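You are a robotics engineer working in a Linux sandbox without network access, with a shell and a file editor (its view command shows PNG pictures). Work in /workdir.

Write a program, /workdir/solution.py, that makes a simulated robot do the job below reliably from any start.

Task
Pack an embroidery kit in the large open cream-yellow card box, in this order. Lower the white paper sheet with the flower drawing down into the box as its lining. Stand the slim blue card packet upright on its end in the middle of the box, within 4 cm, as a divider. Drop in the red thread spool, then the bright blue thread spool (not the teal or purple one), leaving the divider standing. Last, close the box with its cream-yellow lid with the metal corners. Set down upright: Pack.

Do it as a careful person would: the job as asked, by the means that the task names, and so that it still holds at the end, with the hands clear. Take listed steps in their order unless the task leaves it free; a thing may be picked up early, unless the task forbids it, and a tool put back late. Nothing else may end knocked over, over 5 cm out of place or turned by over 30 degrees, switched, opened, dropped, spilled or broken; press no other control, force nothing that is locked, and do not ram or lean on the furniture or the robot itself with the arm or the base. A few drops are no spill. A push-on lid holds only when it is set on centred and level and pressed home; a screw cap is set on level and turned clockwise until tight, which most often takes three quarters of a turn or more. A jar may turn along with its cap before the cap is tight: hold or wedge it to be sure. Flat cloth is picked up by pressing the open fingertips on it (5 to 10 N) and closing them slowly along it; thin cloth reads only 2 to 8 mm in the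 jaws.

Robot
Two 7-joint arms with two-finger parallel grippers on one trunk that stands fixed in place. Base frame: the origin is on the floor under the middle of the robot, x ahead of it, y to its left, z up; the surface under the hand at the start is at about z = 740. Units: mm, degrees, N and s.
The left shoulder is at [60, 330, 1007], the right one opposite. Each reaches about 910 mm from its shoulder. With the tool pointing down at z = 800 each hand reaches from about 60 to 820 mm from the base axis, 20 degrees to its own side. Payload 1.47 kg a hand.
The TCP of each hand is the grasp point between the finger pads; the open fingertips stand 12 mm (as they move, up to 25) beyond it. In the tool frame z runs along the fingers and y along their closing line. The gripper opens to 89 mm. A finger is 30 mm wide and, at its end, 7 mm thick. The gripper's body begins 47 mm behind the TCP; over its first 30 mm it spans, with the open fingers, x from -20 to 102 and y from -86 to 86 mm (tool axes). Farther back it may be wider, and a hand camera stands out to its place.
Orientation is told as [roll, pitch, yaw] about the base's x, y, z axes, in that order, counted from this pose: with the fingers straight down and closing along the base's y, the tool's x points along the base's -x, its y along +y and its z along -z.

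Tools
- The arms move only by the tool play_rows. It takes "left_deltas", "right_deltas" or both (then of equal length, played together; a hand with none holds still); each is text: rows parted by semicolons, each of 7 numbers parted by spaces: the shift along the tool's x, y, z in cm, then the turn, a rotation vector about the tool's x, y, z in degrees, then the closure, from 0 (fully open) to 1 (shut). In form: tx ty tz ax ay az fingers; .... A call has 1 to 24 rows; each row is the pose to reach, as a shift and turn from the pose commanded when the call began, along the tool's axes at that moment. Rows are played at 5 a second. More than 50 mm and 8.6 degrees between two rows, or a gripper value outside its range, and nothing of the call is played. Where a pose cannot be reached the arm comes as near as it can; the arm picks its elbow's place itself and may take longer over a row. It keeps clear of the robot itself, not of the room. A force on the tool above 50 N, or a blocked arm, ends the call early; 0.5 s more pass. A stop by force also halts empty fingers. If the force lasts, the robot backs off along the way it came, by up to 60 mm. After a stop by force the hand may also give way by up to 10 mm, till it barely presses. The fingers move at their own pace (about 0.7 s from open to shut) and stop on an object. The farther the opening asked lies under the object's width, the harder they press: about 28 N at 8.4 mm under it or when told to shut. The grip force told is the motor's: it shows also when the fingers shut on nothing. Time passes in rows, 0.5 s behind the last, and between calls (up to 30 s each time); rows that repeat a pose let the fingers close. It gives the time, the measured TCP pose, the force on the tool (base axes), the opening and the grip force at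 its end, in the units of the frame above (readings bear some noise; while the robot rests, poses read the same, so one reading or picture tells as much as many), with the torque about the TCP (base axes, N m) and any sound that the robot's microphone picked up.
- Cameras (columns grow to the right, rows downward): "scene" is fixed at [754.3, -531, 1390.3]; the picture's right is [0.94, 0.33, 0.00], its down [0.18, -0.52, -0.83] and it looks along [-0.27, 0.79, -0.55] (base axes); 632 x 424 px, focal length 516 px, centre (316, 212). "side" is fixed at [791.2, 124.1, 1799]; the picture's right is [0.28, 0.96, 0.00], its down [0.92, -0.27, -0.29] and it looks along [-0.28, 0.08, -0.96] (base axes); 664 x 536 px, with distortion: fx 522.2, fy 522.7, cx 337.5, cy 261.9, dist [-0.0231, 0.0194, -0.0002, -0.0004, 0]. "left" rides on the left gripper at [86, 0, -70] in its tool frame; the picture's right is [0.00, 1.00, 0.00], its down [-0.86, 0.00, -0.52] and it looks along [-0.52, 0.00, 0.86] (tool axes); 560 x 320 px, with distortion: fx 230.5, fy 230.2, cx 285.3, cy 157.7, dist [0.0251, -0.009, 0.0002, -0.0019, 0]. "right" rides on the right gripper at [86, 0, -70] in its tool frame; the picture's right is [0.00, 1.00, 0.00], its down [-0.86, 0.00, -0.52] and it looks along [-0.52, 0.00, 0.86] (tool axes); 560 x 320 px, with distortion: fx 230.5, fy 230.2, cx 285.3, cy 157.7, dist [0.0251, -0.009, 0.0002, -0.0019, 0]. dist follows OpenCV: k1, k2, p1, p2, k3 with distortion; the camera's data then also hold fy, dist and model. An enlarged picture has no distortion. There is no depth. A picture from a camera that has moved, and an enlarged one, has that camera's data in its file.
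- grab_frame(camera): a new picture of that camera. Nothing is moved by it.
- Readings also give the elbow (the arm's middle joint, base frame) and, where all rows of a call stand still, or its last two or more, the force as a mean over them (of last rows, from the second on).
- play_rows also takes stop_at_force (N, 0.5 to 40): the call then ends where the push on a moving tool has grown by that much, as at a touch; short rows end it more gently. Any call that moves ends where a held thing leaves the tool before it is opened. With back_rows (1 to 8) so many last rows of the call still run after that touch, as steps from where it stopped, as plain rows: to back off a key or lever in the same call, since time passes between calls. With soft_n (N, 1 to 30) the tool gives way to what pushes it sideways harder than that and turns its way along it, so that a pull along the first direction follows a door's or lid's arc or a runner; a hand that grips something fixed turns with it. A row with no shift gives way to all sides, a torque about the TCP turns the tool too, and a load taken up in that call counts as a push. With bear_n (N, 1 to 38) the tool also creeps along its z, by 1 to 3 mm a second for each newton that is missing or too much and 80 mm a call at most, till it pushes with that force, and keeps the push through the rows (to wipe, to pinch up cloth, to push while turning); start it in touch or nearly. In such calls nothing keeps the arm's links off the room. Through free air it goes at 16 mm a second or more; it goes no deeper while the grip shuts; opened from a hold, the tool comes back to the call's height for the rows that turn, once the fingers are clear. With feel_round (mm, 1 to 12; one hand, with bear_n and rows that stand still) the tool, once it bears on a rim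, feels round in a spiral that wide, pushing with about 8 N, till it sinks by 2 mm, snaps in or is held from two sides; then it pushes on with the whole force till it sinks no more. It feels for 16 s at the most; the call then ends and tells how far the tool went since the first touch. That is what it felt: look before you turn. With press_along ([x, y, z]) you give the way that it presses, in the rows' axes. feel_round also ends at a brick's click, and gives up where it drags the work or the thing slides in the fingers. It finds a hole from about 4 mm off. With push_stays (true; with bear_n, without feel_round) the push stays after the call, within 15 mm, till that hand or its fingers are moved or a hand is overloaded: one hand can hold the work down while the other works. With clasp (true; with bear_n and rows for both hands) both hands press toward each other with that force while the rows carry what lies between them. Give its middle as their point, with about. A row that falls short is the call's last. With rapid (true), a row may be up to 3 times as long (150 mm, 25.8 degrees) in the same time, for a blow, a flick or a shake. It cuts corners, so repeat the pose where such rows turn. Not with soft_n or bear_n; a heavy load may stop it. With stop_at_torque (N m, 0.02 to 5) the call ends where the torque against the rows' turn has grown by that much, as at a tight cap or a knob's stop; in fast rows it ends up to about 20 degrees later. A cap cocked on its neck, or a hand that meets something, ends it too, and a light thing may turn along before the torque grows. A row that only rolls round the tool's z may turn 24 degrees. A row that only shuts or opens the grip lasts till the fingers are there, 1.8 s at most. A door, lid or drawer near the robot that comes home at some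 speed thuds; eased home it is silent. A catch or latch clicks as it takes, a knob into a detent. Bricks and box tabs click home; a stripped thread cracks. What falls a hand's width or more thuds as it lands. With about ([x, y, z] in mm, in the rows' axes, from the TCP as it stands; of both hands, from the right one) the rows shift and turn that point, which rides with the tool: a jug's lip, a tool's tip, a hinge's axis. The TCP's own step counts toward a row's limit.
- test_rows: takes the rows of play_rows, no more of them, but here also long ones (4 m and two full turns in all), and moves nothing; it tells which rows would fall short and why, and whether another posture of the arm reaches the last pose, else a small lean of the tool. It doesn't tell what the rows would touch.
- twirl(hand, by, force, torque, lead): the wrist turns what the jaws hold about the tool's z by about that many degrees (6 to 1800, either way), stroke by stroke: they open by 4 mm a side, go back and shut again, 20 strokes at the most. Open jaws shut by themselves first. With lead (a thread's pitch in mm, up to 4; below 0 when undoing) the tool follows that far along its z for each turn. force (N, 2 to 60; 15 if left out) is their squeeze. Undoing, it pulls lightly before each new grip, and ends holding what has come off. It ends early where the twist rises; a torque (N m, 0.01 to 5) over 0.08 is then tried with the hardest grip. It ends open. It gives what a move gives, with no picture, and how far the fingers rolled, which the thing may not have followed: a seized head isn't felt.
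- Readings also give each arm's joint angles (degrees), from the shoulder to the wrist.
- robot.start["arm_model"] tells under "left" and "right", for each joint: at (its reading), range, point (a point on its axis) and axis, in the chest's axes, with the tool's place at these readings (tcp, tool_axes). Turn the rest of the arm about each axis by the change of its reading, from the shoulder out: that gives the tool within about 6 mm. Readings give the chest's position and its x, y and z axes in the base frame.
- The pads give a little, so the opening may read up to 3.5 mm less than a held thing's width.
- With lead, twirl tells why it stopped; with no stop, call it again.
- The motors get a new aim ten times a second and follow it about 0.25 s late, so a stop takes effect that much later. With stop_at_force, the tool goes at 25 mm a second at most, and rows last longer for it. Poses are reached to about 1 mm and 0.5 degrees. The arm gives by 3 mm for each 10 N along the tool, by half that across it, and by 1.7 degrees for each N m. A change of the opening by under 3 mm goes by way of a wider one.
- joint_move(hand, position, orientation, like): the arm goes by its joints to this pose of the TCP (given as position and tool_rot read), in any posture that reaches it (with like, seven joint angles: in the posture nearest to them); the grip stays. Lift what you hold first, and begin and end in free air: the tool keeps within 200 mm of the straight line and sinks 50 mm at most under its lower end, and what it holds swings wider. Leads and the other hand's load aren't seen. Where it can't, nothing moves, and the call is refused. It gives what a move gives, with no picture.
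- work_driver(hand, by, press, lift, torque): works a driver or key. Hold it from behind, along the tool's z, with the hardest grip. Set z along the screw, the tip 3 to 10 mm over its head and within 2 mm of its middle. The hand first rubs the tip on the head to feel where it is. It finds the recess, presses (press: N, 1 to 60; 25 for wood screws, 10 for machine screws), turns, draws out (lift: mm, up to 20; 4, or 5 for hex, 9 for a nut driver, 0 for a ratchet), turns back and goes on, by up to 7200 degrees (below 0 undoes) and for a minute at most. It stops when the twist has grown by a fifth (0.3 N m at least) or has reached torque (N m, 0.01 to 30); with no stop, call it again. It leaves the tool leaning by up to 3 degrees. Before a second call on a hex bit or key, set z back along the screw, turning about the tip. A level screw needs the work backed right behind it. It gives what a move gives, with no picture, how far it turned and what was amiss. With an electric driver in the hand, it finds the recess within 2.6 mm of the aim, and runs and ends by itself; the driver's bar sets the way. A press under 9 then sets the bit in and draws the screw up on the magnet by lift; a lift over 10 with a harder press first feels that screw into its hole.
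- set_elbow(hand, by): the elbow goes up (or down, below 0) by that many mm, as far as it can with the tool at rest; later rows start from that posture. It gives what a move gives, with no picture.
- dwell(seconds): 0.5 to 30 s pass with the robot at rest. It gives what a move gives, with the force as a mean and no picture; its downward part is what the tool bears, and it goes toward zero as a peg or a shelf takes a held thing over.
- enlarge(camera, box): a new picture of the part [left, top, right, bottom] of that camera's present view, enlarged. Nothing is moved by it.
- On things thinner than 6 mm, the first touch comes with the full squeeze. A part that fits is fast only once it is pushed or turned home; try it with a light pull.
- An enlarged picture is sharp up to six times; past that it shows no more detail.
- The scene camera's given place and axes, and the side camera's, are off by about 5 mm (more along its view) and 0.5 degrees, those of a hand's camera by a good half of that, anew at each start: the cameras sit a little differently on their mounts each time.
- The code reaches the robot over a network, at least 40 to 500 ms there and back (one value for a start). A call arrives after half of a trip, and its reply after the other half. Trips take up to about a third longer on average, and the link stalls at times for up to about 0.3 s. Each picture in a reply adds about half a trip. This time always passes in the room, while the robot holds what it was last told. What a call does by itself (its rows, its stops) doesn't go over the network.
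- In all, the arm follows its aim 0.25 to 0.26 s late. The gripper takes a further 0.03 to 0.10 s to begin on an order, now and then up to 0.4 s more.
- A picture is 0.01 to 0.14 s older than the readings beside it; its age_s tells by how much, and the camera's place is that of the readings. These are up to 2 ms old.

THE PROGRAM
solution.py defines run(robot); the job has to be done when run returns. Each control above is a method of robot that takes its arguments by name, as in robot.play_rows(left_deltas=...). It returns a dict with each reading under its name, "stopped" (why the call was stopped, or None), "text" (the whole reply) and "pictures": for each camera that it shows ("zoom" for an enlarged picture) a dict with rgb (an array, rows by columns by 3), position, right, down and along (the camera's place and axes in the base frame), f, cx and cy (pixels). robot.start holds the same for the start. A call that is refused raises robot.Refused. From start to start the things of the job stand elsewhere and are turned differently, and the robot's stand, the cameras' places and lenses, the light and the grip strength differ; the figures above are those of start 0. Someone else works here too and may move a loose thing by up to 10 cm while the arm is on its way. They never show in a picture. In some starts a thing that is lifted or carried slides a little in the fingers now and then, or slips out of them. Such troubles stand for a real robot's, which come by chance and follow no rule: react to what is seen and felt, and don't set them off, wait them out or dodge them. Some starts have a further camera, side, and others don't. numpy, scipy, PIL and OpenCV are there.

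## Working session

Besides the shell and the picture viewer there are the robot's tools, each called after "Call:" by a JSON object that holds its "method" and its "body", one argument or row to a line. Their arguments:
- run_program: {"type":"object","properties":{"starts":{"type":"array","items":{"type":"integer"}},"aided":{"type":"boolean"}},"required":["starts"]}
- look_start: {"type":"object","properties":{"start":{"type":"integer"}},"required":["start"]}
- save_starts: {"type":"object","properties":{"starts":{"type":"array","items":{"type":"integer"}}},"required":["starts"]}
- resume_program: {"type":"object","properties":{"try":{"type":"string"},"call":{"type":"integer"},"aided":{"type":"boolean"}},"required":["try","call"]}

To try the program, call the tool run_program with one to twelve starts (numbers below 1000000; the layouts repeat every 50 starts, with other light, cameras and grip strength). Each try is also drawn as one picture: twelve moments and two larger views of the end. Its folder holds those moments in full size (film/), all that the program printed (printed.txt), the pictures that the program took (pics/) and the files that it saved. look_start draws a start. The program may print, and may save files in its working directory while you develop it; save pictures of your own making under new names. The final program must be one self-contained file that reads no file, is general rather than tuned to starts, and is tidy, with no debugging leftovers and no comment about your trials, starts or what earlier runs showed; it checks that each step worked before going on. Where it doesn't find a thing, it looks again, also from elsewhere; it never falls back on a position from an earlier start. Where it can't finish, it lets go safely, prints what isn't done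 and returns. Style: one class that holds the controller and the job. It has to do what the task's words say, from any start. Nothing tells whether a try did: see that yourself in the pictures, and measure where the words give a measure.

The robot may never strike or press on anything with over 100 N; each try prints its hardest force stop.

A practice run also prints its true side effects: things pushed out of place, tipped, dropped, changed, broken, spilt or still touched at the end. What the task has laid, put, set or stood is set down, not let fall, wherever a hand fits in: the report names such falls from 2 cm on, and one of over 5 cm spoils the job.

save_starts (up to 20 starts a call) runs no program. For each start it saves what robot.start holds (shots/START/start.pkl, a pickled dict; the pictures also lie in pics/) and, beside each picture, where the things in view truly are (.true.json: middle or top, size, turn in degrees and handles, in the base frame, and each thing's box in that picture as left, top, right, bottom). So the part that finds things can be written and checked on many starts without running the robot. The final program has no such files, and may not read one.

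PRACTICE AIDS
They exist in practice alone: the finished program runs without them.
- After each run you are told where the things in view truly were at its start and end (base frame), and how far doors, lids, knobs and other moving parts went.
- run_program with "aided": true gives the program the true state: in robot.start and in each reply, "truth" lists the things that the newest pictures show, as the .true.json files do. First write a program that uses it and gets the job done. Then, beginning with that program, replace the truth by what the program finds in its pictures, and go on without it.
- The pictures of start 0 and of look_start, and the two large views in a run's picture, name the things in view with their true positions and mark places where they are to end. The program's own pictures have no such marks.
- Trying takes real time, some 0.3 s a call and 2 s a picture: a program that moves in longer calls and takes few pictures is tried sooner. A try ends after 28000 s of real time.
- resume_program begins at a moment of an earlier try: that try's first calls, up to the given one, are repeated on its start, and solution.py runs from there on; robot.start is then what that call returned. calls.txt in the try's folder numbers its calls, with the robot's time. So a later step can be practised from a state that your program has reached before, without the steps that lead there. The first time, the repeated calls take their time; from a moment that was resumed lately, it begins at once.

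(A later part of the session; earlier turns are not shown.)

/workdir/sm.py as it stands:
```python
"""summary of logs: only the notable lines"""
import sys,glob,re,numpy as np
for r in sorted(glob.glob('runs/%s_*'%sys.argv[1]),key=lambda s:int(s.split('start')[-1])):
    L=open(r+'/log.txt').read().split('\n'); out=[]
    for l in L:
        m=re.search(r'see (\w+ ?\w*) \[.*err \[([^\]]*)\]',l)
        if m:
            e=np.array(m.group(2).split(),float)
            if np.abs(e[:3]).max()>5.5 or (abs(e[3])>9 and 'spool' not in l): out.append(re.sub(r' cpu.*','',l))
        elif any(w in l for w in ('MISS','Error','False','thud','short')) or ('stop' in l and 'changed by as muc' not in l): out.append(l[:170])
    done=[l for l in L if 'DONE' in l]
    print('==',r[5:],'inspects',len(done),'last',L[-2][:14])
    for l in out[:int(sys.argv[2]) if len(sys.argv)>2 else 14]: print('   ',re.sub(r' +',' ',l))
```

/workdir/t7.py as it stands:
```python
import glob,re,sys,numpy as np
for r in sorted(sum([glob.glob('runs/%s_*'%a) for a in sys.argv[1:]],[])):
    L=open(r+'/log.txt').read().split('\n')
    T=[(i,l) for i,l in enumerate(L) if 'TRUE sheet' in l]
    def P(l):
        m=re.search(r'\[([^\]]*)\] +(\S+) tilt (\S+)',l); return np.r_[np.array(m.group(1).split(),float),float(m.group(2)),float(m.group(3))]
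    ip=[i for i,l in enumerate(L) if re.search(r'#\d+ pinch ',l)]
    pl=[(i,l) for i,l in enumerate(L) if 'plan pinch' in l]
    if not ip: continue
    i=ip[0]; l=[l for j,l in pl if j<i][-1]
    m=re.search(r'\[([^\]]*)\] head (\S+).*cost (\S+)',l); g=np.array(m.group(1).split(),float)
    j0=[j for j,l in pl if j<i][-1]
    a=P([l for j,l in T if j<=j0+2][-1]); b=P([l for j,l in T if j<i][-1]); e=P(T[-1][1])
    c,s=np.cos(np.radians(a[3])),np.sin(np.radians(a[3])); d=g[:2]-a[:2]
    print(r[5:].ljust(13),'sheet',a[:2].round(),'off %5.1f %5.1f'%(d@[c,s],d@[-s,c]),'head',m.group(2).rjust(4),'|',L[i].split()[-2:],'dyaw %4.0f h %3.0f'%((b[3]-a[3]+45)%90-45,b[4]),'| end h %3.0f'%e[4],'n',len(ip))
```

Call:
{"method": "run_program", "body": {
  "starts": [167,168,170,171,172,174,176,177,178,179,180,181],
  "aided": true
}}

```text
start 167: the program ran to its end; ended at 303 s after 148 calls; force stops 0; side effects: none; picture: runs/067_start167/film.png
truly, at the start (base frame, mm): pattern sheet middle [430.0, 250.0, 740.0]; cream storage box middle [669.0, 181.0, 802.0], turned -1.0 degrees; bead pack middle [630.0, 438.0, 795.0], turned -158.0 degrees; cream storage box top [669.0, 181.0, 744.0], turned -1.0 degrees; thread spool middle [400.0, 400.0, 755.0], turned -105.0 degrees; thread spool middle [400.0, 480.0, 755.0], turned -105.0 degrees; cream storage box lid middle [380.0, -50.0, 835.0], turned 0.0 degrees; archive box lid middle [380.0, -50.0, 806.0], turned 0.0 degrees; archive box middle [380.0, -50.0, 778.0], turned 0.0 degrees
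truly, at the end (base frame, mm): pattern sheet middle [661.0, 190.0, 747.0]; cream storage box middle [677.0, 188.0, 802.0], turned -1.0 degrees; bead pack middle [677.0, 173.0, 799.0], turned 179.0 degrees; cream storage box top [677.0, 188.0, 744.0], turned -1.0 degrees; thread spool middle [674.0, 112.0, 759.0], turned -1.0 degrees; thread spool middle [676.0, 279.0, 759.0], turned 0.0 degrees; cream storage box lid middle [677.0, 188.0, 851.0], turned -1.0 degrees; lint roller middle [560.0, 660.0, 766.0], turned -85.0 degrees
truly, parts that move: teal iron dial turns from 0 (shut) to 270 (open) degrees: 0 at the start, 0 to 0 on the way, 0 at the end
The kit is packed and the box is closed.
end t 302.9 calls 148

start 168: the program ran to its end; ended at 369 s after 153 calls; force stops 0; side effects: none; picture: runs/067_start168/film.png
truly, at the start (base frame, mm): pattern sheet middle [430.0, 300.0, 740.0]; cream storage box middle [697.0, 152.0, 802.0], turned -86.0 degrees; bead pack middle [313.0, 512.0, 795.0], turned -2.0 degrees; cream storage box top [697.0, 152.0, 744.0], turned -86.0 degrees; thread spool middle [400.0, 450.0, 755.0], turned -105.0 degrees; thread spool middle [400.0, 530.0, 755.0], turned -105.0 degrees; cream storage box lid middle [380.0, 0.0, 835.0], turned 0.0 degrees; archive box lid middle [380.0, 0.0, 806.0], turned 0.0 degrees; archive box middle [380.0, 0.0, 778.0], turned 0.0 degrees; lint roller middle [560.0, 710.0, 766.0], turned -85.0 degrees
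truly, at the end (base frame, mm): pattern sheet middle [696.0, 163.0, 759.0]; cream storage box middle [701.0, 158.0, 802.0], turned -86.0 degrees; bead pack middle [716.0, 158.0, 799.0], turned 94.0 degrees; cream storage box top [701.0, 158.0, 744.0], turned -86.0 degrees; thread spool middle [641.0, 84.0, 759.0], turned 123.0 degrees; thread spool middle [634.0, 166.0, 759.0], turned -91.0 degrees; cream storage box lid middle [700.0, 157.0, 851.0], turned -86.0 degrees; lint roller middle [560.0, 710.0, 766.0], turned -85.0 degrees
truly, parts that move: copier power key slides from 0 (shut) to 2 (open) mm: -0 at the start, -0 to -0 on the way, -0 at the end; teal iron dial turns from 0 (shut) to 270 (open) degrees: 0 at the start, 0 to 0 on the way, 0 at the end
The kit is packed and the box is closed.
end t 368.6 calls 153

start 170: the program ran to its end; ended at 301 s after 156 calls; force stops 0; side effects: none; picture: runs/067_start170/film.png
truly, at the start (base frame, mm): pattern sheet middle [480.0, 250.0, 740.0]; cream storage box middle [748.0, 153.0, 802.0], turned 12.0 degrees; bead pack middle [661.0, 373.0, 795.0], turned 170.0 degrees; cream storage box top [748.0, 153.0, 744.0], turned 12.0 degrees; thread spool middle [450.0, 400.0, 755.0], turned -105.0 degrees; thread spool middle [450.0, 480.0, 755.0], turned -105.0 degrees; cream storage box lid middle [430.0, -50.0, 835.0], turned 0.0 degrees; archive box lid middle [430.0, -50.0, 806.0], turned 0.0 degrees; archive box middle [430.0, -50.0, 778.0], turned 0.0 degrees; lint roller middle [610.0, 660.0, 766.0], turned -85.0 degrees
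truly, at the end (base frame, mm): pattern sheet middle [744.0, 158.0, 748.0]; cream storage box middle [757.0, 162.0, 802.0], turned 12.0 degrees; bead pack middle [761.0, 149.0, 799.0], turned -177.0 degrees; cream storage box top [757.0, 162.0, 744.0], turned 12.0 degrees; thread spool middle [740.0, 249.0, 759.0], turned -21.0 degrees; thread spool middle [650.0, 243.0, 759.0], turned 178.0 degrees; cream storage box lid middle [757.0, 162.0, 851.0], turned 12.0 degrees; lint roller middle [610.0, 660.0, 766.0], turned -85.0 degrees
truly, parts that move: teal iron dial turns from 0 (shut) to 270 (open) degrees: 0 at the start, 0 to 0 on the way, 0 at the end
The kit is packed and the box is closed.
end t 301.3 calls 156

start 171: the program ran to its end; ended at 303 s after 153 calls; force stops 0; side effects: none; picture: runs/067_start171/film.png
truly, at the start (base frame, mm): pattern sheet middle [380.0, 250.0, 740.0]; cream storage box middle [625.0, 132.0, 802.0], turned -169.0 degrees; bead pack middle [401.0, 616.0, 795.0], turned 103.0 degrees; cream storage box top [625.0, 132.0, 744.0], turned -169.0 degrees; thread spool middle [350.0, 400.0, 755.0], turned -105.0 degrees; thread spool middle [350.0, 480.0, 755.0], turned -105.0 degrees; cream storage box lid middle [330.0, -50.0, 835.0], turned 0.0 degrees; archive box lid middle [330.0, -50.0, 806.0], turned 0.0 degrees; archive box middle [330.0, -50.0, 778.0], turned 0.0 degrees
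truly, at the end (base frame, mm): pattern sheet middle [642.0, 144.0, 755.0]; cream storage box middle [633.0, 140.0, 802.0], turned -169.0 degrees; bead pack middle [639.0, 126.0, 799.0], turned 11.0 degrees; cream storage box top [633.0, 140.0, 744.0], turned -169.0 degrees; thread spool middle [648.0, 60.0, 759.0], turned 11.0 degrees; thread spool middle [616.0, 229.0, 759.0], turned -168.0 degrees; cream storage box lid middle [633.0, 140.0, 851.0], turned 11.0 degrees; lint roller middle [510.0, 660.0, 766.0], turned -85.0 degrees; sponge middle [600.0, 610.0, 756.0]
truly, parts that move: teal iron dial turns from 0 (shut) to 270 (open) degrees: 0 at the start, 0 to 0 on the way, 0 at the end
The kit is packed and the box is closed.
end t 303.1 calls 153

start 172: the program ran to its end; ended at 330 s after 147 calls; force stops 0; side effects: none; picture: runs/067_start172/film.png
truly, at the start (base frame, mm): pattern sheet middle [430.0, 200.0, 740.0]; cream storage box middle [698.0, 75.0, 802.0], turned 168.0 degrees; bead pack middle [502.0, 465.0, 795.0], turned -145.0 degrees; cream storage box top [698.0, 75.0, 744.0], turned 168.0 degrees; thread spool middle [400.0, 350.0, 755.0], turned -105.0 degrees; thread spool middle [400.0, 430.0, 755.0], turned -105.0 degrees; cream storage box lid middle [380.0, -100.0, 835.0], turned 0.0 degrees; archive box lid middle [380.0, -100.0, 806.0], turned 0.0 degrees; archive box middle [380.0, -100.0, 778.0], turned 0.0 degrees; lint roller middle [560.0, 610.0, 766.0], turned -85.0 degrees
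truly, at the end (base frame, mm): pattern sheet middle [695.0, 81.0, 749.0]; cream storage box middle [708.0, 78.0, 802.0], turned 168.0 degrees; bead pack middle [705.0, 63.0, 799.0], turned 168.0 degrees; cream storage box top [708.0, 78.0, 744.0], turned 168.0 degrees; thread spool middle [728.0, 165.0, 759.0], turned -27.0 degrees; thread spool middle [687.0, -23.0, 759.0], turned 3.0 degrees; cream storage box lid middle [709.0, 79.0, 851.0], turned -12.0 degrees; lint roller middle [560.0, 610.0, 766.0], turned -85.0 degrees; sponge middle [650.0, 560.0, 756.0]
truly, parts that move: teal iron dial turns from 0 (shut) to 270 (open) degrees: 0 at the start, 0 to 0 on the way, 0 at the end
The kit is packed and the box is closed.
end t 329.6 calls 147

start 174: the program ran to its end; ended at 334 s after 167 calls; force stops 0; side effects: none; picture: runs/067_start174/film.png
truly, at the start (base frame, mm): pattern sheet middle [430.0, 250.0, 740.0]; cream storage box middle [690.0, 170.0, 802.0], turned 0.0 degrees; bead pack middle [519.0, 483.0, 795.0], turned -117.0 degrees; cream storage box top [690.0, 170.0, 744.0], turned 0.0 degrees; thread spool middle [400.0, 400.0, 755.0], turned -105.0 degrees; thread spool middle [400.0, 480.0, 755.0], turned -105.0 degrees; cream storage box lid middle [380.0, -50.0, 835.0], turned 0.0 degrees; archive box lid middle [380.0, -50.0, 806.0], turned 0.0 degrees; archive box middle [380.0, -50.0, 778.0], turned 0.0 degrees
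truly, at the end (base frame, mm): pattern sheet middle [684.0, 178.0, 748.0]; cream storage box middle [699.0, 177.0, 802.0], turned 0.0 degrees; bead pack middle [701.0, 160.0, 799.0], turned 179.0 degrees; cream storage box top [699.0, 177.0, 744.0], turned 0.0 degrees; thread spool middle [700.0, 100.0, 759.0], turned 0.0 degrees; thread spool middle [690.0, 273.0, 759.0], turned -33.0 degrees; cream storage box lid middle [700.0, 178.0, 851.0], turned 0.0 degrees; lint roller middle [560.0, 660.0, 766.0], turned -85.0 degrees
truly, parts that move: teal iron dial turns from 0 (shut) to 270 (open) degrees: 0 at the start, 0 to 0 on the way, 0 at the end
The kit is packed and the box is closed.
end t 334.0 calls 167

start 176: the program ran to its end; ended at 343 s after 148 calls; force stops 0; side effects: none; picture: runs/067_start176/film.png
truly, at the start (base frame, mm): pattern sheet middle [480.0, 250.0, 740.0]; cream storage box middle [740.0, 170.0, 802.0], turned 0.0 degrees; bead pack middle [415.0, 545.0, 795.0], turned 114.0 degrees; cream storage box top [740.0, 170.0, 744.0], turned 0.0 degrees; thread spool middle [450.0, 400.0, 755.0], turned -105.0 degrees; thread spool middle [450.0, 480.0, 755.0], turned -105.0 degrees; cream storage box lid middle [430.0, -50.0, 835.0], turned 0.0 degrees; archive box lid middle [430.0, -50.0, 806.0], turned 0.0 degrees; archive box middle [430.0, -50.0, 778.0], turned 0.0 degrees; lint roller middle [610.0, 660.0, 766.0], turned -85.0 degrees
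truly, at the end (base frame, mm): pattern sheet middle [734.0, 178.0, 748.0]; cream storage box middle [749.0, 178.0, 802.0], turned 0.0 degrees; bead pack middle [751.0, 164.0, 799.0], turned 0.0 degrees; cream storage box top [749.0, 178.0, 744.0], turned 0.0 degrees; thread spool middle [657.0, 292.0, 759.0], turned -57.0 degrees; thread spool middle [762.0, 281.0, 759.0], turned -167.0 degrees; cream storage box lid middle [749.0, 178.0, 851.0], turned 0.0 degrees; lint roller middle [610.0, 660.0, 766.0], turned -85.0 degrees
truly, parts that move: teal iron dial turns from 0 (shut) to 270 (open) degrees: 0 at the start, 0 to 0 on the way, 0 at the end
The kit is packed and the box is closed.
end t 343.1 calls 148

start 177: the program ran to its end; ended at 304 s after 150 calls; force stops 0; side effects: none; picture: runs/067_start177/film.png
truly, at the start (base frame, mm): pattern sheet middle [480.0, 200.0, 740.0]; cream storage box middle [740.0, 120.0, 802.0], turned 0.0 degrees; bead pack middle [519.0, 537.0, 795.0], turned -46.0 degrees; cream storage box top [740.0, 120.0, 744.0], turned 0.0 degrees; thread spool middle [450.0, 350.0, 755.0], turned -105.0 degrees; thread spool middle [450.0, 430.0, 755.0], turned -105.0 degrees; cream storage box lid middle [430.0, -100.0, 835.0], turned 0.0 degrees; archive box lid middle [430.0, -100.0, 806.0], turned 0.0 degrees; archive box middle [430.0, -100.0, 778.0], turned 0.0 degrees
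truly, at the end (base frame, mm): pattern sheet middle [735.0, 138.0, 749.0]; cream storage box middle [748.0, 127.0, 802.0], turned 0.0 degrees; bead pack middle [749.0, 115.0, 799.0], turned 179.0 degrees; cream storage box top [748.0, 127.0, 744.0], turned 0.0 degrees; thread spool middle [755.0, 252.0, 759.0], turned 76.0 degrees; thread spool middle [756.0, 217.0, 759.0], turned -104.0 degrees; cream storage box lid middle [748.0, 127.0, 851.0], turned 0.0 degrees; lint roller middle [610.0, 610.0, 766.0], turned -85.0 degrees
truly, parts that move: teal iron dial turns from 0 (shut) to 270 (open) degrees: 0 at the start, 0 to 0 on the way, 0 at the end
The kit is packed and the box is closed.
end t 304.1 calls 150

start 178: the program ran to its end; ended at 375 s after 178 calls; force stops 0; side effects: none; picture: runs/067_start178/film.png
truly, at the start (base frame, mm): pattern sheet middle [380.0, 250.0, 740.0]; cream storage box middle [640.0, 170.0, 802.0], turned 0.0 degrees; bead pack middle [269.0, 490.0, 795.0], turned -36.0 degrees; cream storage box top [640.0, 170.0, 744.0], turned 0.0 degrees; thread spool middle [350.0, 400.0, 755.0], turned -105.0 degrees; thread spool middle [350.0, 480.0, 755.0], turned -105.0 degrees; cream storage box lid middle [330.0, -50.0, 835.0], turned 0.0 degrees; archive box lid middle [330.0, -50.0, 806.0], turned 0.0 degrees; archive box middle [330.0, -50.0, 778.0], turned 0.0 degrees
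truly, at the end (base frame, mm): pattern sheet middle [634.0, 176.0, 749.0]; cream storage box middle [648.0, 177.0, 802.0], turned 0.0 degrees; bead pack middle [647.0, 161.0, 799.0], turned 179.0 degrees; cream storage box top [648.0, 177.0, 744.0], turned 0.0 degrees; thread spool middle [647.0, 96.0, 759.0], turned 0.0 degrees; thread spool middle [647.0, 263.0, 759.0], turned 1.0 degrees; cream storage box lid middle [647.0, 177.0, 851.0], turned 0.0 degrees; lint roller middle [510.0, 660.0, 766.0], turned -85.0 degrees; sponge middle [600.0, 610.0, 756.0]
truly, parts that move: teal iron dial turns from 0 (shut) to 270 (open) degrees: 0 at the start, 0 to 0 on the way, 0 at the end
The kit is packed and the box is closed.
end t 375.1 calls 178

start 179: the program ran to its end; ended at 303 s after 150 calls; force stops 0; side effects: none; picture: runs/067_start179/film.png
truly, at the start (base frame, mm): pattern sheet middle [480.0, 300.0, 740.0]; cream storage box middle [740.0, 220.0, 802.0], turned 0.0 degrees; bead pack middle [642.0, 439.0, 795.0], turned -141.0 degrees; cream storage box top [740.0, 220.0, 744.0], turned 0.0 degrees; thread spool middle [450.0, 450.0, 755.0], turned -105.0 degrees; thread spool middle [450.0, 530.0, 755.0], turned -105.0 degrees; cream storage box lid middle [430.0, 0.0, 835.0], turned 0.0 degrees; archive box lid middle [430.0, 0.0, 806.0], turned 0.0 degrees; archive box middle [430.0, 0.0, 778.0], turned 0.0 degrees
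truly, at the end (base frame, mm): pattern sheet middle [758.0, 231.0, 754.0]; cream storage box middle [749.0, 228.0, 802.0], turned 0.0 degrees; bead pack middle [752.0, 215.0, 799.0], turned 30.0 degrees; cream storage box top [749.0, 228.0, 744.0], turned 0.0 degrees; thread spool middle [720.0, 149.0, 759.0], turned 179.0 degrees; thread spool middle [732.0, 319.0, 759.0], turned -18.0 degrees; cream storage box lid middle [750.0, 228.0, 851.0], turned 0.0 degrees
truly, parts that move: teal iron dial turns from 0 (shut) to 270 (open) degrees: 0 at the start, 0 to 0 on the way, 0 at the end
The kit is packed and the box is closed.
end t 302.8 calls 150

start 180: the program ran to its end; ended at 310 s after 157 calls; force stops 0; side effects: none; picture: runs/067_start180/film.png
truly, at the start (base frame, mm): pattern sheet middle [430.0, 200.0, 740.0]; cream storage box middle [690.0, 120.0, 802.0], turned 0.0 degrees; bead pack middle [545.0, 195.0, 795.0], turned 89.0 degrees; cream storage box top [690.0, 120.0, 744.0], turned 0.0 degrees; thread spool middle [400.0, 350.0, 755.0], turned -105.0 degrees; thread spool middle [400.0, 430.0, 755.0], turned -105.0 degrees; cream storage box lid middle [380.0, -100.0, 835.0], turned 0.0 degrees; archive box lid middle [380.0, -100.0, 806.0], turned 0.0 degrees; archive box middle [380.0, -100.0, 778.0], turned 0.0 degrees; lint roller middle [560.0, 610.0, 766.0], turned -85.0 degrees; sponge middle [650.0, 560.0, 756.0]
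truly, at the end (base frame, mm): pattern sheet middle [683.0, 131.0, 748.0]; cream storage box middle [699.0, 128.0, 802.0], turned 0.0 degrees; bead pack middle [700.0, 115.0, 799.0], turned 90.0 degrees; cream storage box top [699.0, 128.0, 744.0], turned 0.0 degrees; thread spool middle [668.0, 49.0, 759.0], turned 180.0 degrees; thread spool middle [698.0, 230.0, 759.0], turned 0.0 degrees; cream storage box lid middle [699.0, 128.0, 851.0], turned 0.0 degrees; lint roller middle [560.0, 610.0, 766.0], turned -85.0 degrees; sponge middle [650.0, 560.0, 756.0]
truly, parts that move: teal iron dial turns from 0 (shut) to 270 (open) degrees: 0 at the start, 0 to 0 on the way, 0 at the end
The kit is packed and the box is closed.
end t 309.9 calls 157

start 181: the program ran to its end; ended at 385 s after 175 calls; force stops 0; side effects: none; picture: runs/067_start181/film.png
truly, at the start (base frame, mm): pattern sheet middle [430.0, 300.0, 740.0]; cream storage box middle [693.0, 194.0, 802.0], turned 96.0 degrees; bead pack middle [341.0, 510.0, 795.0], turned -95.0 degrees; cream storage box top [693.0, 194.0, 744.0], turned 96.0 degrees; thread spool middle [400.0, 450.0, 755.0], turned -105.0 degrees; thread spool middle [400.0, 530.0, 755.0], turned -105.0 degrees; cream storage box lid middle [380.0, 0.0, 835.0], turned 0.0 degrees; archive box lid middle [380.0, 0.0, 806.0], turned 0.0 degrees; archive box middle [380.0, 0.0, 778.0], turned 0.0 degrees
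truly, at the end (base frame, mm): pattern sheet middle [694.0, 206.0, 756.0]; cream storage box middle [696.0, 202.0, 802.0], turned 95.0 degrees; bead pack middle [712.0, 201.0, 799.0], turned -84.0 degrees; cream storage box top [696.0, 202.0, 744.0], turned 95.0 degrees; thread spool middle [795.0, 209.0, 759.0], turned 96.0 degrees; thread spool middle [615.0, 162.0, 759.0], turned 125.0 degrees; cream storage box lid middle [696.0, 201.0, 851.0], turned -85.0 degrees; lint roller middle [560.0, 710.0, 766.0], turned -85.0 degrees
truly, parts that move: copier power key slides from 0 (shut) to 2 (open) mm: -0 at the start, -0 to -0 on the way, -0 at the end; teal iron dial turns from 0 (shut) to 270 (open) degrees: 0 at the start, 0 to 0 on the way, 0 at the end
The kit is packed and the box is closed.
end t 384.6 calls 175
```

```bash
cd /workdir && python sm.py 067 10; python t7.py 067; grep -h STUDY runs/067_*/log.txt | cut -c1-170
```

```text
== 067_start167 inspects 5 last  298.7 #147 DO
     64.1 #28 MISS box [7]
== 067_start168 inspects 5 last  363.7 #152 DO
     26.5 #11 MISS packet [1, 2, 3]
     64.3 #27 MISS box [7]
     341.1 #142 stop stopped in row 4 (right hand): the held thing left the tool; the comma [665.8 296.4 862.7] [0.1 0. 0.6] open 64.0
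== 067_start170 inspects 5 last  296.4 #155 DO
     198.6 #92 see blue spool [17] [708.7 270.6 772. ] 17 m 0.67 s 1.0 err [-8.3 12.6 -3. -7.3]
     280.9 #139 text left hand out of reach, approached as far as the arm can: row 18 (row 18: joint 1 at its end (1 is at the shoulder); short by 13.0 mm and 5.0 degrees)
     282.6 #141 text left hand out of reach, approached as far as the arm can: row 1 (row 1: joint 1 at its end (1 is at the shoulder); short by 10.0 mm and 5.0 degrees)
     284.7 #143 text left hand out of reach, approached as far as the arm can: row 1 (row 1: joint 1 at its end (1 is at the shoulder); short by 12.0 mm and 4.0 degrees)
     286.4 #145 text left hand out of reach, approached as far as the arm can: row 1 (row 1: joint 1 at its end (1 is at the shoulder); short by 11.0 mm and 4.0 degrees)
     288.3 #147 text left hand out of reach, approached as far as the arm can: row 1 (row 1: joint 1 at its end (1 is at the shoulder); short by 11.0 mm and 4.0 degrees)
     290.0 #149 text left hand out of reach, approached as far as the arm can: row 1 (row 1: joint 1 at its end (1 is at the shoulder); short by 10.0 mm and 4.0 degrees)
== 067_start171 inspects 5 last  299.0 #152 DO
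     30.6 #15 MISS red spool [1, 2, 3]
     34.9 #19 see blue spool [1, 2, 3] [360.2 483. 768. ] 0 m 0.86 s 1.0 err [ 10.2 3. 13. -24. ]
== 067_start172 inspects 5 last  324.7 #146 DO
     203.6 #83 MISS box [16]
== 067_start174 inspects 6 last  329.6 #166 DO
     66.1 #30 MISS box [7]
     106.5 #49 stop stopped in row 8 (left hand): the held thing left the tool; the comman [521.9 480.6 959.8] [-0.1 0. 1. ] open 0.0
== 067_start176 inspects 5 last  338.5 #147 DO
     69.9 #27 MISS box [7]
     235.2 #95 MISS red spool [18]
     316.2 #137 stop stopped in row 10 (right hand): the force on the tool changed by as mu [717.7 354.2 861.3] [0. 2. 0.] open 63.2
== 067_start177 inspects 5 last  299.9 #149 DO
     25.6 #12 MISS lid [1, 2, 3]
     30.0 #14 see lid [5] [ 398.5 -122.5 756. ] 180 m 0.5 s 0.51 err [-31.5 -22.5 -79. -0. ]
     64.9 #29 MISS box [8]
== 067_start178 inspects 5 last  370.4 #177 DO
     24.4 #11 MISS packet [1, 2, 3]
     30.7 #14 MISS packet [5]
     37.2 #18 MISS packet [6]
     43.3 #22 MISS packet [7]
     48.1 #26 MISS packet [8]
     52.9 #30 MISS packet [9]
     57.7 #34 MISS packet [10]
     61.5 #37 MISS packet [11]
     67.4 #41 MISS red spool [1, 2, 3]
     72.0 #45 see blue spool [1, 2, 3] [359.7 481.4 768. ] 4 m 0.83 s 1.0 err [ 9.7 1.4 13. -20.1]
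== 067_start179 inspects 5 last  298.8 #149 DO
     26.0 #12 see packet [1, 2, 3] [639.9 446.4 795. ] 198 m 0.73 s 1.0 err [ -2.1 7.4 0. -20.9]
     58.8 #28 MISS box [7]
== 067_start180 inspects 5 last  305.9 #156 DO
     55.5 #26 MISS box [7]
     87.3 #40 MISS packet [10]
     191.1 #92 MISS box [18]
== 067_start181 inspects 6 last  380.2 #174 DO
     25.4 #11 see packet [1, 2, 3] [336.8 512.4 795. ] 102 m 0.73 s 0.99 err [-4.2 2.4 0. 17.4]
     114.7 #44 stop stopped in row 16 (left hand): the held thing left the tool; the comma [595.7 290. 988.3] [-0.2 -1.5 -1.6] open 0.0
     114.7 #44 text heard: thud
     120.0 #47 MISS packet [10]
     123.2 #50 MISS packet [11]
     201.8 #88 MISS box [18]
     275.6 #119 see blue spool [23] [618.9 158.8 772. ] -12 m 0.81 s 1.0 err [ 5.9 5.8 13. -36.5]
067_start167  sheet [430. 250.] off  -1.7  61.6 head    4 | ['True', '1.6'] dyaw    0 h  35 | end h  18 n 1
067_start168  sheet [430. 300.] off  -0.5  62.4 head    4 | ['True', '1.7'] dyaw   32 h  60 | end h  60 n 1
067_start170  sheet [480. 250.] off  -0.4  61.8 head    4 | ['True', '1.2'] dyaw    0 h  35 | end h  26 n 1
067_start171  sheet [380. 250.] off   0.6  60.2 head    5 | ['True', '2.8'] dyaw   22 h  60 | end h  56 n 1
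067_start172  sheet [430. 200.] off  -0.6  60.1 head    3 | ['True', '1.4'] dyaw    1 h  35 | end h  35 n 1
067_start174  sheet [430. 250.] off  -0.9  61.1 head    4 | ['True', '1.8'] dyaw   -1 h  36 | end h  24 n 1
067_start176  sheet [480. 250.] off  -0.2  61.7 head    3 | ['True', '1.6'] dyaw    0 h  35 | end h  22 n 1
067_start177  sheet [480. 200.] off   0.6  61.2 head    3 | ['True', '1.8'] dyaw    0 h  35 | end h  31 n 1
067_start178  sheet [380. 250.] off  -1.2  60.8 head    3 | ['True', '1.8'] dyaw   -0 h  36 | end h  27 n 1
067_start179  sheet [480. 300.] off  -1.3  61.6 head    4 | ['True', '1.3'] dyaw   21 h  35 | end h  41 n 1
067_start180  sheet [430. 200.] off   0.1  62.9 head    4 | ['True', '1.3'] dyaw    0 h  36 | end h  22 n 1
067_start181  sheet [430. 300.] off  -0.3  62.0 head    4 | ['True', '1.5'] dyaw   32 h  54 | end h  56 n 1
 298.7 #147 STUDY lid 26 [675.8 187.8 849.7] 179 tilt 0.36 true 0 m 0.81 s 0.71 err [-1.2 -0.2 -1.3 -0.3] cpu 0.81
 363.7 #152 STUDY lid 26 [701.3 157.1 850.8] 94 tilt 0.86 true 0 m 0.76 s 0.7 err [ 1.3  0.1 -0.2 -0.4] cpu 0.81
 296.4 #155 STUDY lid 25 [758.5 162.1 850.7] 13 tilt 0.65 true 0 m 0.87 s 0.71 err [ 1.5  0.1 -0.3  0.7] cpu 0.85
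 299.0 #152 STUDY lid 27 [634.9 141.7 850.3] 11 tilt 0.97 true 0 m 0.84 s 0.7 err [ 1.9  1.7 -0.7  0.2] cpu 0.79
 324.7 #146 STUDY lid 26 [709.6  77.3 850.6] -12 tilt 0.6 true 0 m 0.84 s 0.75 err [ 0.6 -1.7 -0.4 -0.4] cpu 0.77
 329.6 #166 STUDY lid 29 [700.1 178.  850.9] 0 tilt 1.21 true 0 m 0.84 s 0.73 err [ 0.1 -0.  -0.1  0.2] cpu 0.87
 338.5 #147 STUDY lid 26 [749.2 178.9 850.3] 0 tilt 0.9 true 0 m 0.89 s 0.7 err [ 0.2  0.9 -0.7  0.1] cpu 0.83
 299.9 #149 STUDY lid 27 [747.5 127.2 850.6] 0 tilt 1.26 true 0 m 0.86 s 0.71 err [-0.5  0.2 -0.4 -0.1] cpu 0.77
 370.4 #177 STUDY lid 34 [647.3 177.5 850.7] 0 tilt 0.74 true 0 m 0.87 s 0.73 err [ 0.3  0.5 -0.3 -0.1] cpu 0.78
 298.8 #149 STUDY lid 26 [749.9 229.  850. ] 0 tilt 0.68 true 0 m 0.87 s 0.7 err [-0.1  1.  -1.   0.2] cpu 0.79
 305.9 #156 STUDY lid 28 [699.5 129.7 850.6] 0 tilt 1.03 true 0 m 0.85 s 0.72 err [ 0.5  1.7 -0.4  0.2] cpu 0.77
 380.2 #174 STUDY lid 31 [696.5 201.1 851.4] -85 tilt 1.56 true 0 m 0.79 s 0.72 err [0.5 0.1 0.4 0.1] cpu 0.76
```

View /workdir/runs/067_start168/film.png

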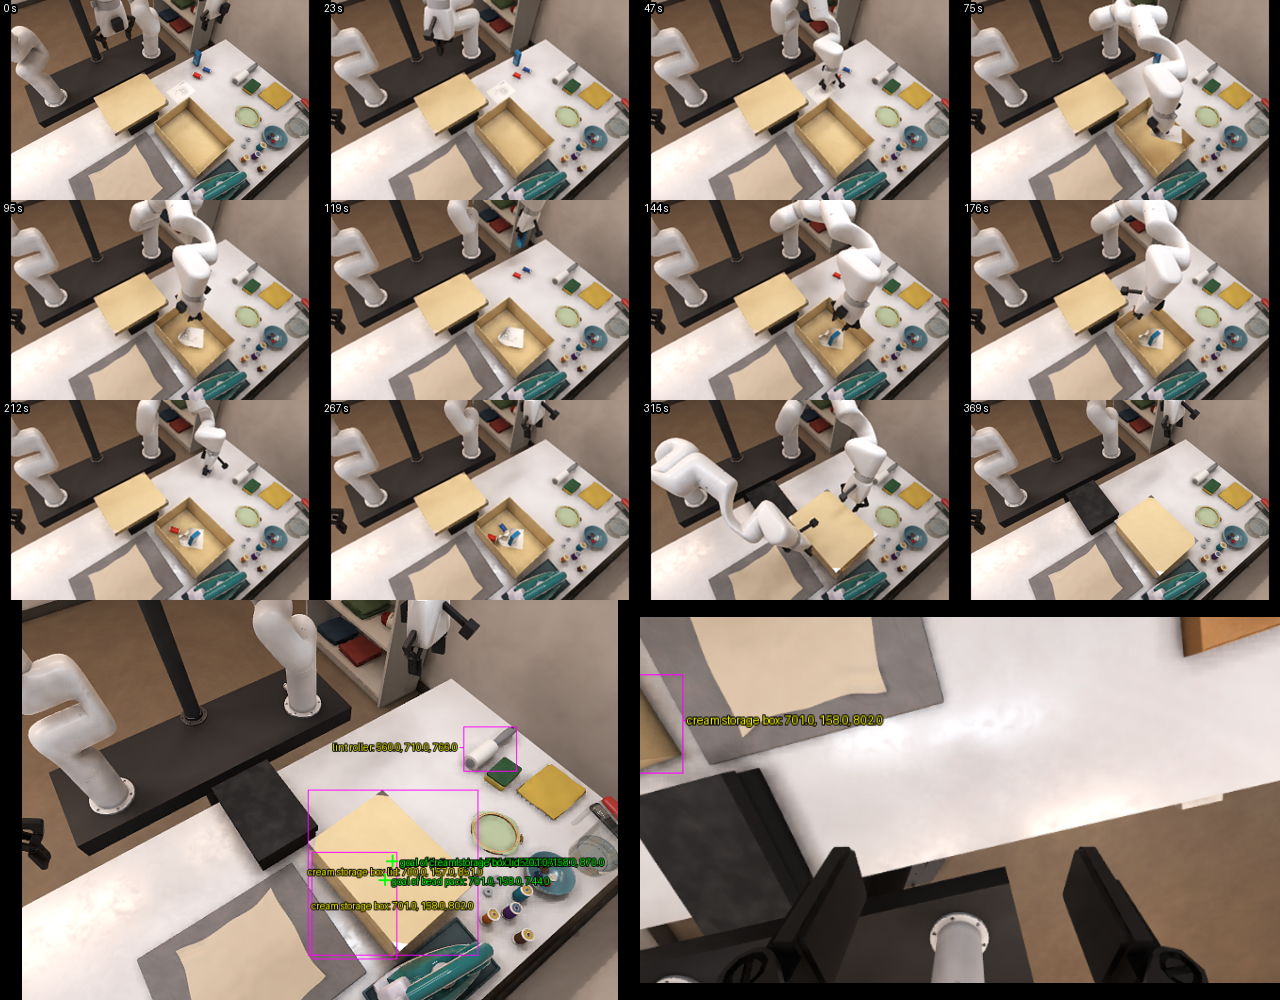

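```bash
cd /workdir && head -40 runs/067_start177/log.txt | cut -c1-220; grep calib runs/067_start177/log.txt; cat sv.py; cat t12.py; cat t7.py
```

```text
   0.0 #0    TRUE sheet [480.  199.8 740. ] 4.09 tilt 1.0
   0.0 #0    TRUE box [740. 120. 802.] 0.0 tilt 0
   0.0 #0    TRUE packet [519. 537. 795.] -46.0 tilt 0
   0.0 #0    TRUE lid [ 430. -100.  835.] 0.0 tilt 0
   0.0 #0    TRUE red spool [450. 350. 755.] 24 tilt 90
   0.0 #0    TRUE blue spool [450. 430. 755.] 24 tilt 90
  21.5 #10 see box [1, 2, 3] [742.6 122.3 802. ] 0 m 0.6 s 0.82 err [ 2.6  2.3  0.  -0. ] cpu 0.19
  25.6 #12 MISS lid [1, 2, 3]
  30.0 #14 see lid [5] [ 398.5 -122.5  756. ] 180 m 0.5 s 0.51 err [-31.5 -22.5 -79.   -0. ] cpu 0.18
  30.0 #14 calib [ 0.2 -0.4  0.  -0.2] [-36.7 -35.7 -79.   -0.5] [  3.7   0.8 -10.8  -0.    0.3   0.2] [-0. -0. -0.  0.  0.  0.]
  30.0 #14 see sheet [1, 2, 3] [479.9 201.  740. ] 3 m 0.82 s 1.0 err [-0.1  1.3  0.  -0.6] cpu 0.84
  30.0 #14 see packet [1, 2, 3] [523.  541.2 795. ] 133 m 0.88 s 1.0 err [ 4.   4.2  0.  -0.9] cpu 0.3
  34.5 #17 see packet [6] [518. 536. 795.] 134 m 0.87 s 1.0 err [-1. -1.  0. -0.] cpu 0.1
  34.5 #17 see red spool [1, 2, 3] [448.1 349.8 755. ] 24 m 0.84 s 1.0 err [-1.9 -0.2  0.  -0.4] cpu 0.2
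  34.5 #17 see blue spool [1, 2, 3] [448.5 430.1 755. ] 23 m 0.84 s 1.0 err [-1.5  0.1  0.  -1. ] cpu 0.26
  34.5 #17  plan pinch the sheet [476.2 260.9 760.8] head 3 lean 0 gap 66 cost 0.0 room 24.38 cpu 0.0
  40.0 #20 see sheet [7] [477.  198.3 740. ] 3 m 0.72 s 1.0 err [-3.  -1.4  0.  -1.1] cpu 0.3
  48.0 #23   stop stopped in row 5 (left hand): the force on the tool changed by as much [473.2 258.  760.5] [ 0.5 -0.2  0.5] open 66.1
  56.4 #25    TRUE sheet [481.  214.8 741. ] 0.91 tilt 39.0
  58.0 #26    TRUE sheet [479.2 211.8 740. ] 4.4 tilt 35.0
  58.0 #26 pinch 66 True 1.8
  61.2 #27    TRUE sheet [477. 230. 893.] 14.32 tilt 115.0
  61.2 #27  plan lower the sheet into the box [725.4 179.7 781. ] head 0 lean 0 gap None cost 2.06 room 13.92 cpu 0.01
  64.9 #28    TRUE sheet [734.8 143.5 907. ] 10.57 tilt 107.0
  64.9 #29 MISS box [8]
  66.5 #30    TRUE sheet [ 695.8   98.  1027. ] -7.09 tilt 103.0
  66.5 #31    TRUE sheet [ 697.5  100.5 1020. ] -5.89 tilt 112.0
  66.5 #31 see box [9] [739.9 119.5 802. ] 0 m 0 s 0 err [-0.1 -0.5  0.  -0.3] cpu 0.02
  69.1 #32    TRUE sheet [734.8 141.  913. ] 9.99 tilt 104.0
  70.7 #33    TRUE sheet [734.2  79.8 845. ] 10.28 tilt 107.0
  76.1 #34    TRUE sheet [731.5 117.  744. ] 7.79 tilt 91.0
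  79.3 #35    TRUE sheet [727.8 132.8 744. ] 0.87 tilt 30.0
  88.1 #36    TRUE sheet [727.2 130.2 744. ] 87.33 tilt 31.0
  94.8 #40 see box [10] [739.7 119.8 802. ] 0 m 0 s 0 err [-0.3 -0.2  0.  -0.3] cpu 0.02
  94.8 #40 lined True
  94.8 #40 DONE ['sheet'] [15 20  3 74 -1 65  0]
  94.8 #40  plan grasp the packet [519.2 534.7 833. ] head 134 lean 10 gap 56.0 cost 0.7 room 64.28 cpu 0.0
 101.2 #43 see packet [11] [519.4 535.2 795. ] -46 m 0.9 s 1.0 err [ 0.4 -1.8  0.   0. ] cpu 0.14
 112.9 #48    TRUE packet [516. 534. 952.] -46.0 tilt 0
 112.9 #48  plan set the packet down [737.9 111.8 849. ] head 0 lean 10 gap 0 cost 0.01 room 67.89 cpu 0.0
  30.0 #14 calib [ 0.2 -0.4  0.  -0.2] [-36.7 -35.7 -79.   -0.5] [  3.7   0.8 -10.8  -0.    0.3   0.2] [-0. -0. -0.  0.  0.  0.]
 234.2 #108 calib [-0.7 -0.1  0.  -0.2] [-0.8 -0.2  0.  -0.1] [ 3.1  1.5 -9.8  0.1  0.4  0.1] [-1.9  2.7  1.  -0.2 -0.1 -0.1]
"""sv.py run:view[,view..] ... : draw views with masks and the believed outlines"""
from ph import *
ims=[]; masks=('box','packet','red spool','blue spool') if '-m' in sys.argv else ()
for a in sys.argv[1:]:
    if a[0]=='-': continue
    r,ns=a.split(':'); r=r.replace('_','_start')
    for n in ns.split(','):
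        k,v=full(vf(r,int(n))); ims.append(draw(k,v,[(n,t) for n,t in k.things.items() if n!='sheet'] if '-n' not in sys.argv else [],masks=masks,size=(480,274) if '-l' not in sys.argv else (700,400)))
mont(ims,3 if '-l' not in sys.argv else 2)
"""offline: study_lid fits on logged views, from the logged and from a displaced expectation"""
from ph import *
import re
from multiprocessing import Pool
def even(k,thing,views):
    span=np.linspace(-0.47,0.47,21); points=k.SIZE['lid']*list(product(span,span,[0.5])); r=[]
    for view in views:
        px=k.project(view,thing.p+points@thing.R.T); c=px[k.sample(k.layer(view,'lid'),px)>0.99]
        if len(c)>40: b=k.sample(view.rgb[...,2],c); r.append(np.percentile(b,15)/np.percentile(b,85))
    return np.median(r) if r else np.nan
def job(r):
    res=[]
    for l in open(r+'/log.txt'):
        m=re.search(r'STUDY lid (\d+)',l)
        if not m: continue
        n=int(m.group(1)); k,v=full(vf(r[5:],n)); V=[getview(k,vf(r[5:],i)) for i in (n-2,n-1,n)]; T=v.truth['lid']; rng=np.random.default_rng(n)
        out=[]; k.find=lambda n: out.append('FIND')
        for moved in (0,1):
            k.things['lid']=k.shifted(Record(**load(vf(r[5:],n))['things']['lid']),moved*np.r_[yawed(rng.uniform(0,360))[:2,0]*90,rng.uniform(-20,20)]); it=iter(V); k.look_at=lambda *a: next(it)
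            t0=time.process_time(); k.study_lid(); t=k.things['lid']
            out.append('%4.1f %4.1f m %.2f s %.2f'%(np.linalg.norm(t.p-T.p),np.degrees(np.arccos(t.R[2,2]))-T.tilt,getattr(t,'match',0),getattr(t,'shown',0)))
        res.append(' | '.join(map(str,(r[5:],n,T.p[2],T.tilt,*out,'even %.2f box %.2f cpu %.1f'%(even(k,t,V),even(k,Record(p=k.box_point(0,0,848),R=k.things['box'].R),V),time.process_time()-t0)))))
    return res
for x in sum(Pool(2).map(job,sorted(sum((glob.glob('runs/%s_*'%a) for a in sys.argv[1:]),[]))),[]): print(x)
import glob,re,sys,numpy as np
for r in sorted(sum([glob.glob('runs/%s_*'%a) for a in sys.argv[1:]],[])):
    L=open(r+'/log.txt').read().split('\n')
    T=[(i,l) for i,l in enumerate(L) if 'TRUE sheet' in l]
    def P(l):
        m=re.search(r'\[([^\]]*)\] +(\S+) tilt (\S+)',l); return np.r_[np.array(m.group(1).split(),float),float(m.group(2)),float(m.group(3))]
    ip=[i for i,l in enumerate(L) if re.search(r'#\d+ pinch ',l)]
    pl=[(i,l) for i,l in enumerate(L) if 'plan pinch' in l]
    if not ip: continue
    i=ip[0]; l=[l for j,l in pl if j<i][-1]
    m=re.search(r'\[([^\]]*)\] head (\S+).*cost (\S+)',l); g=np.array(m.group(1).split(),float)
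    j0=[j for j,l in pl if j<i][-1]
    a=P([l for j,l in T if j<=j0+2][-1]); b=P([l for j,l in T if j<i][-1]); e=P(T[-1][1])
    c,s=np.cos(np.radians(a[3])),np.sin(np.radians(a[3])); d=g[:2]-a[:2]
    print(r[5:].ljust(13),'sheet',a[:2].round(),'off %5.1f %5.1f'%(d@[c,s],d@[-s,c]),'head',m.group(2).rjust(4),'|',L[i].split()[-2:],'dyaw %4.0f h %3.0f'%((b[3]-a[3]+45)%90-45,b[4]),'| end h %3.0f'%e[4],'n',len(ip))
```

```bash
cd /workdir && python sv.py -n 067_177:1,2,3,5 && echo ok
```

```text
ok
```

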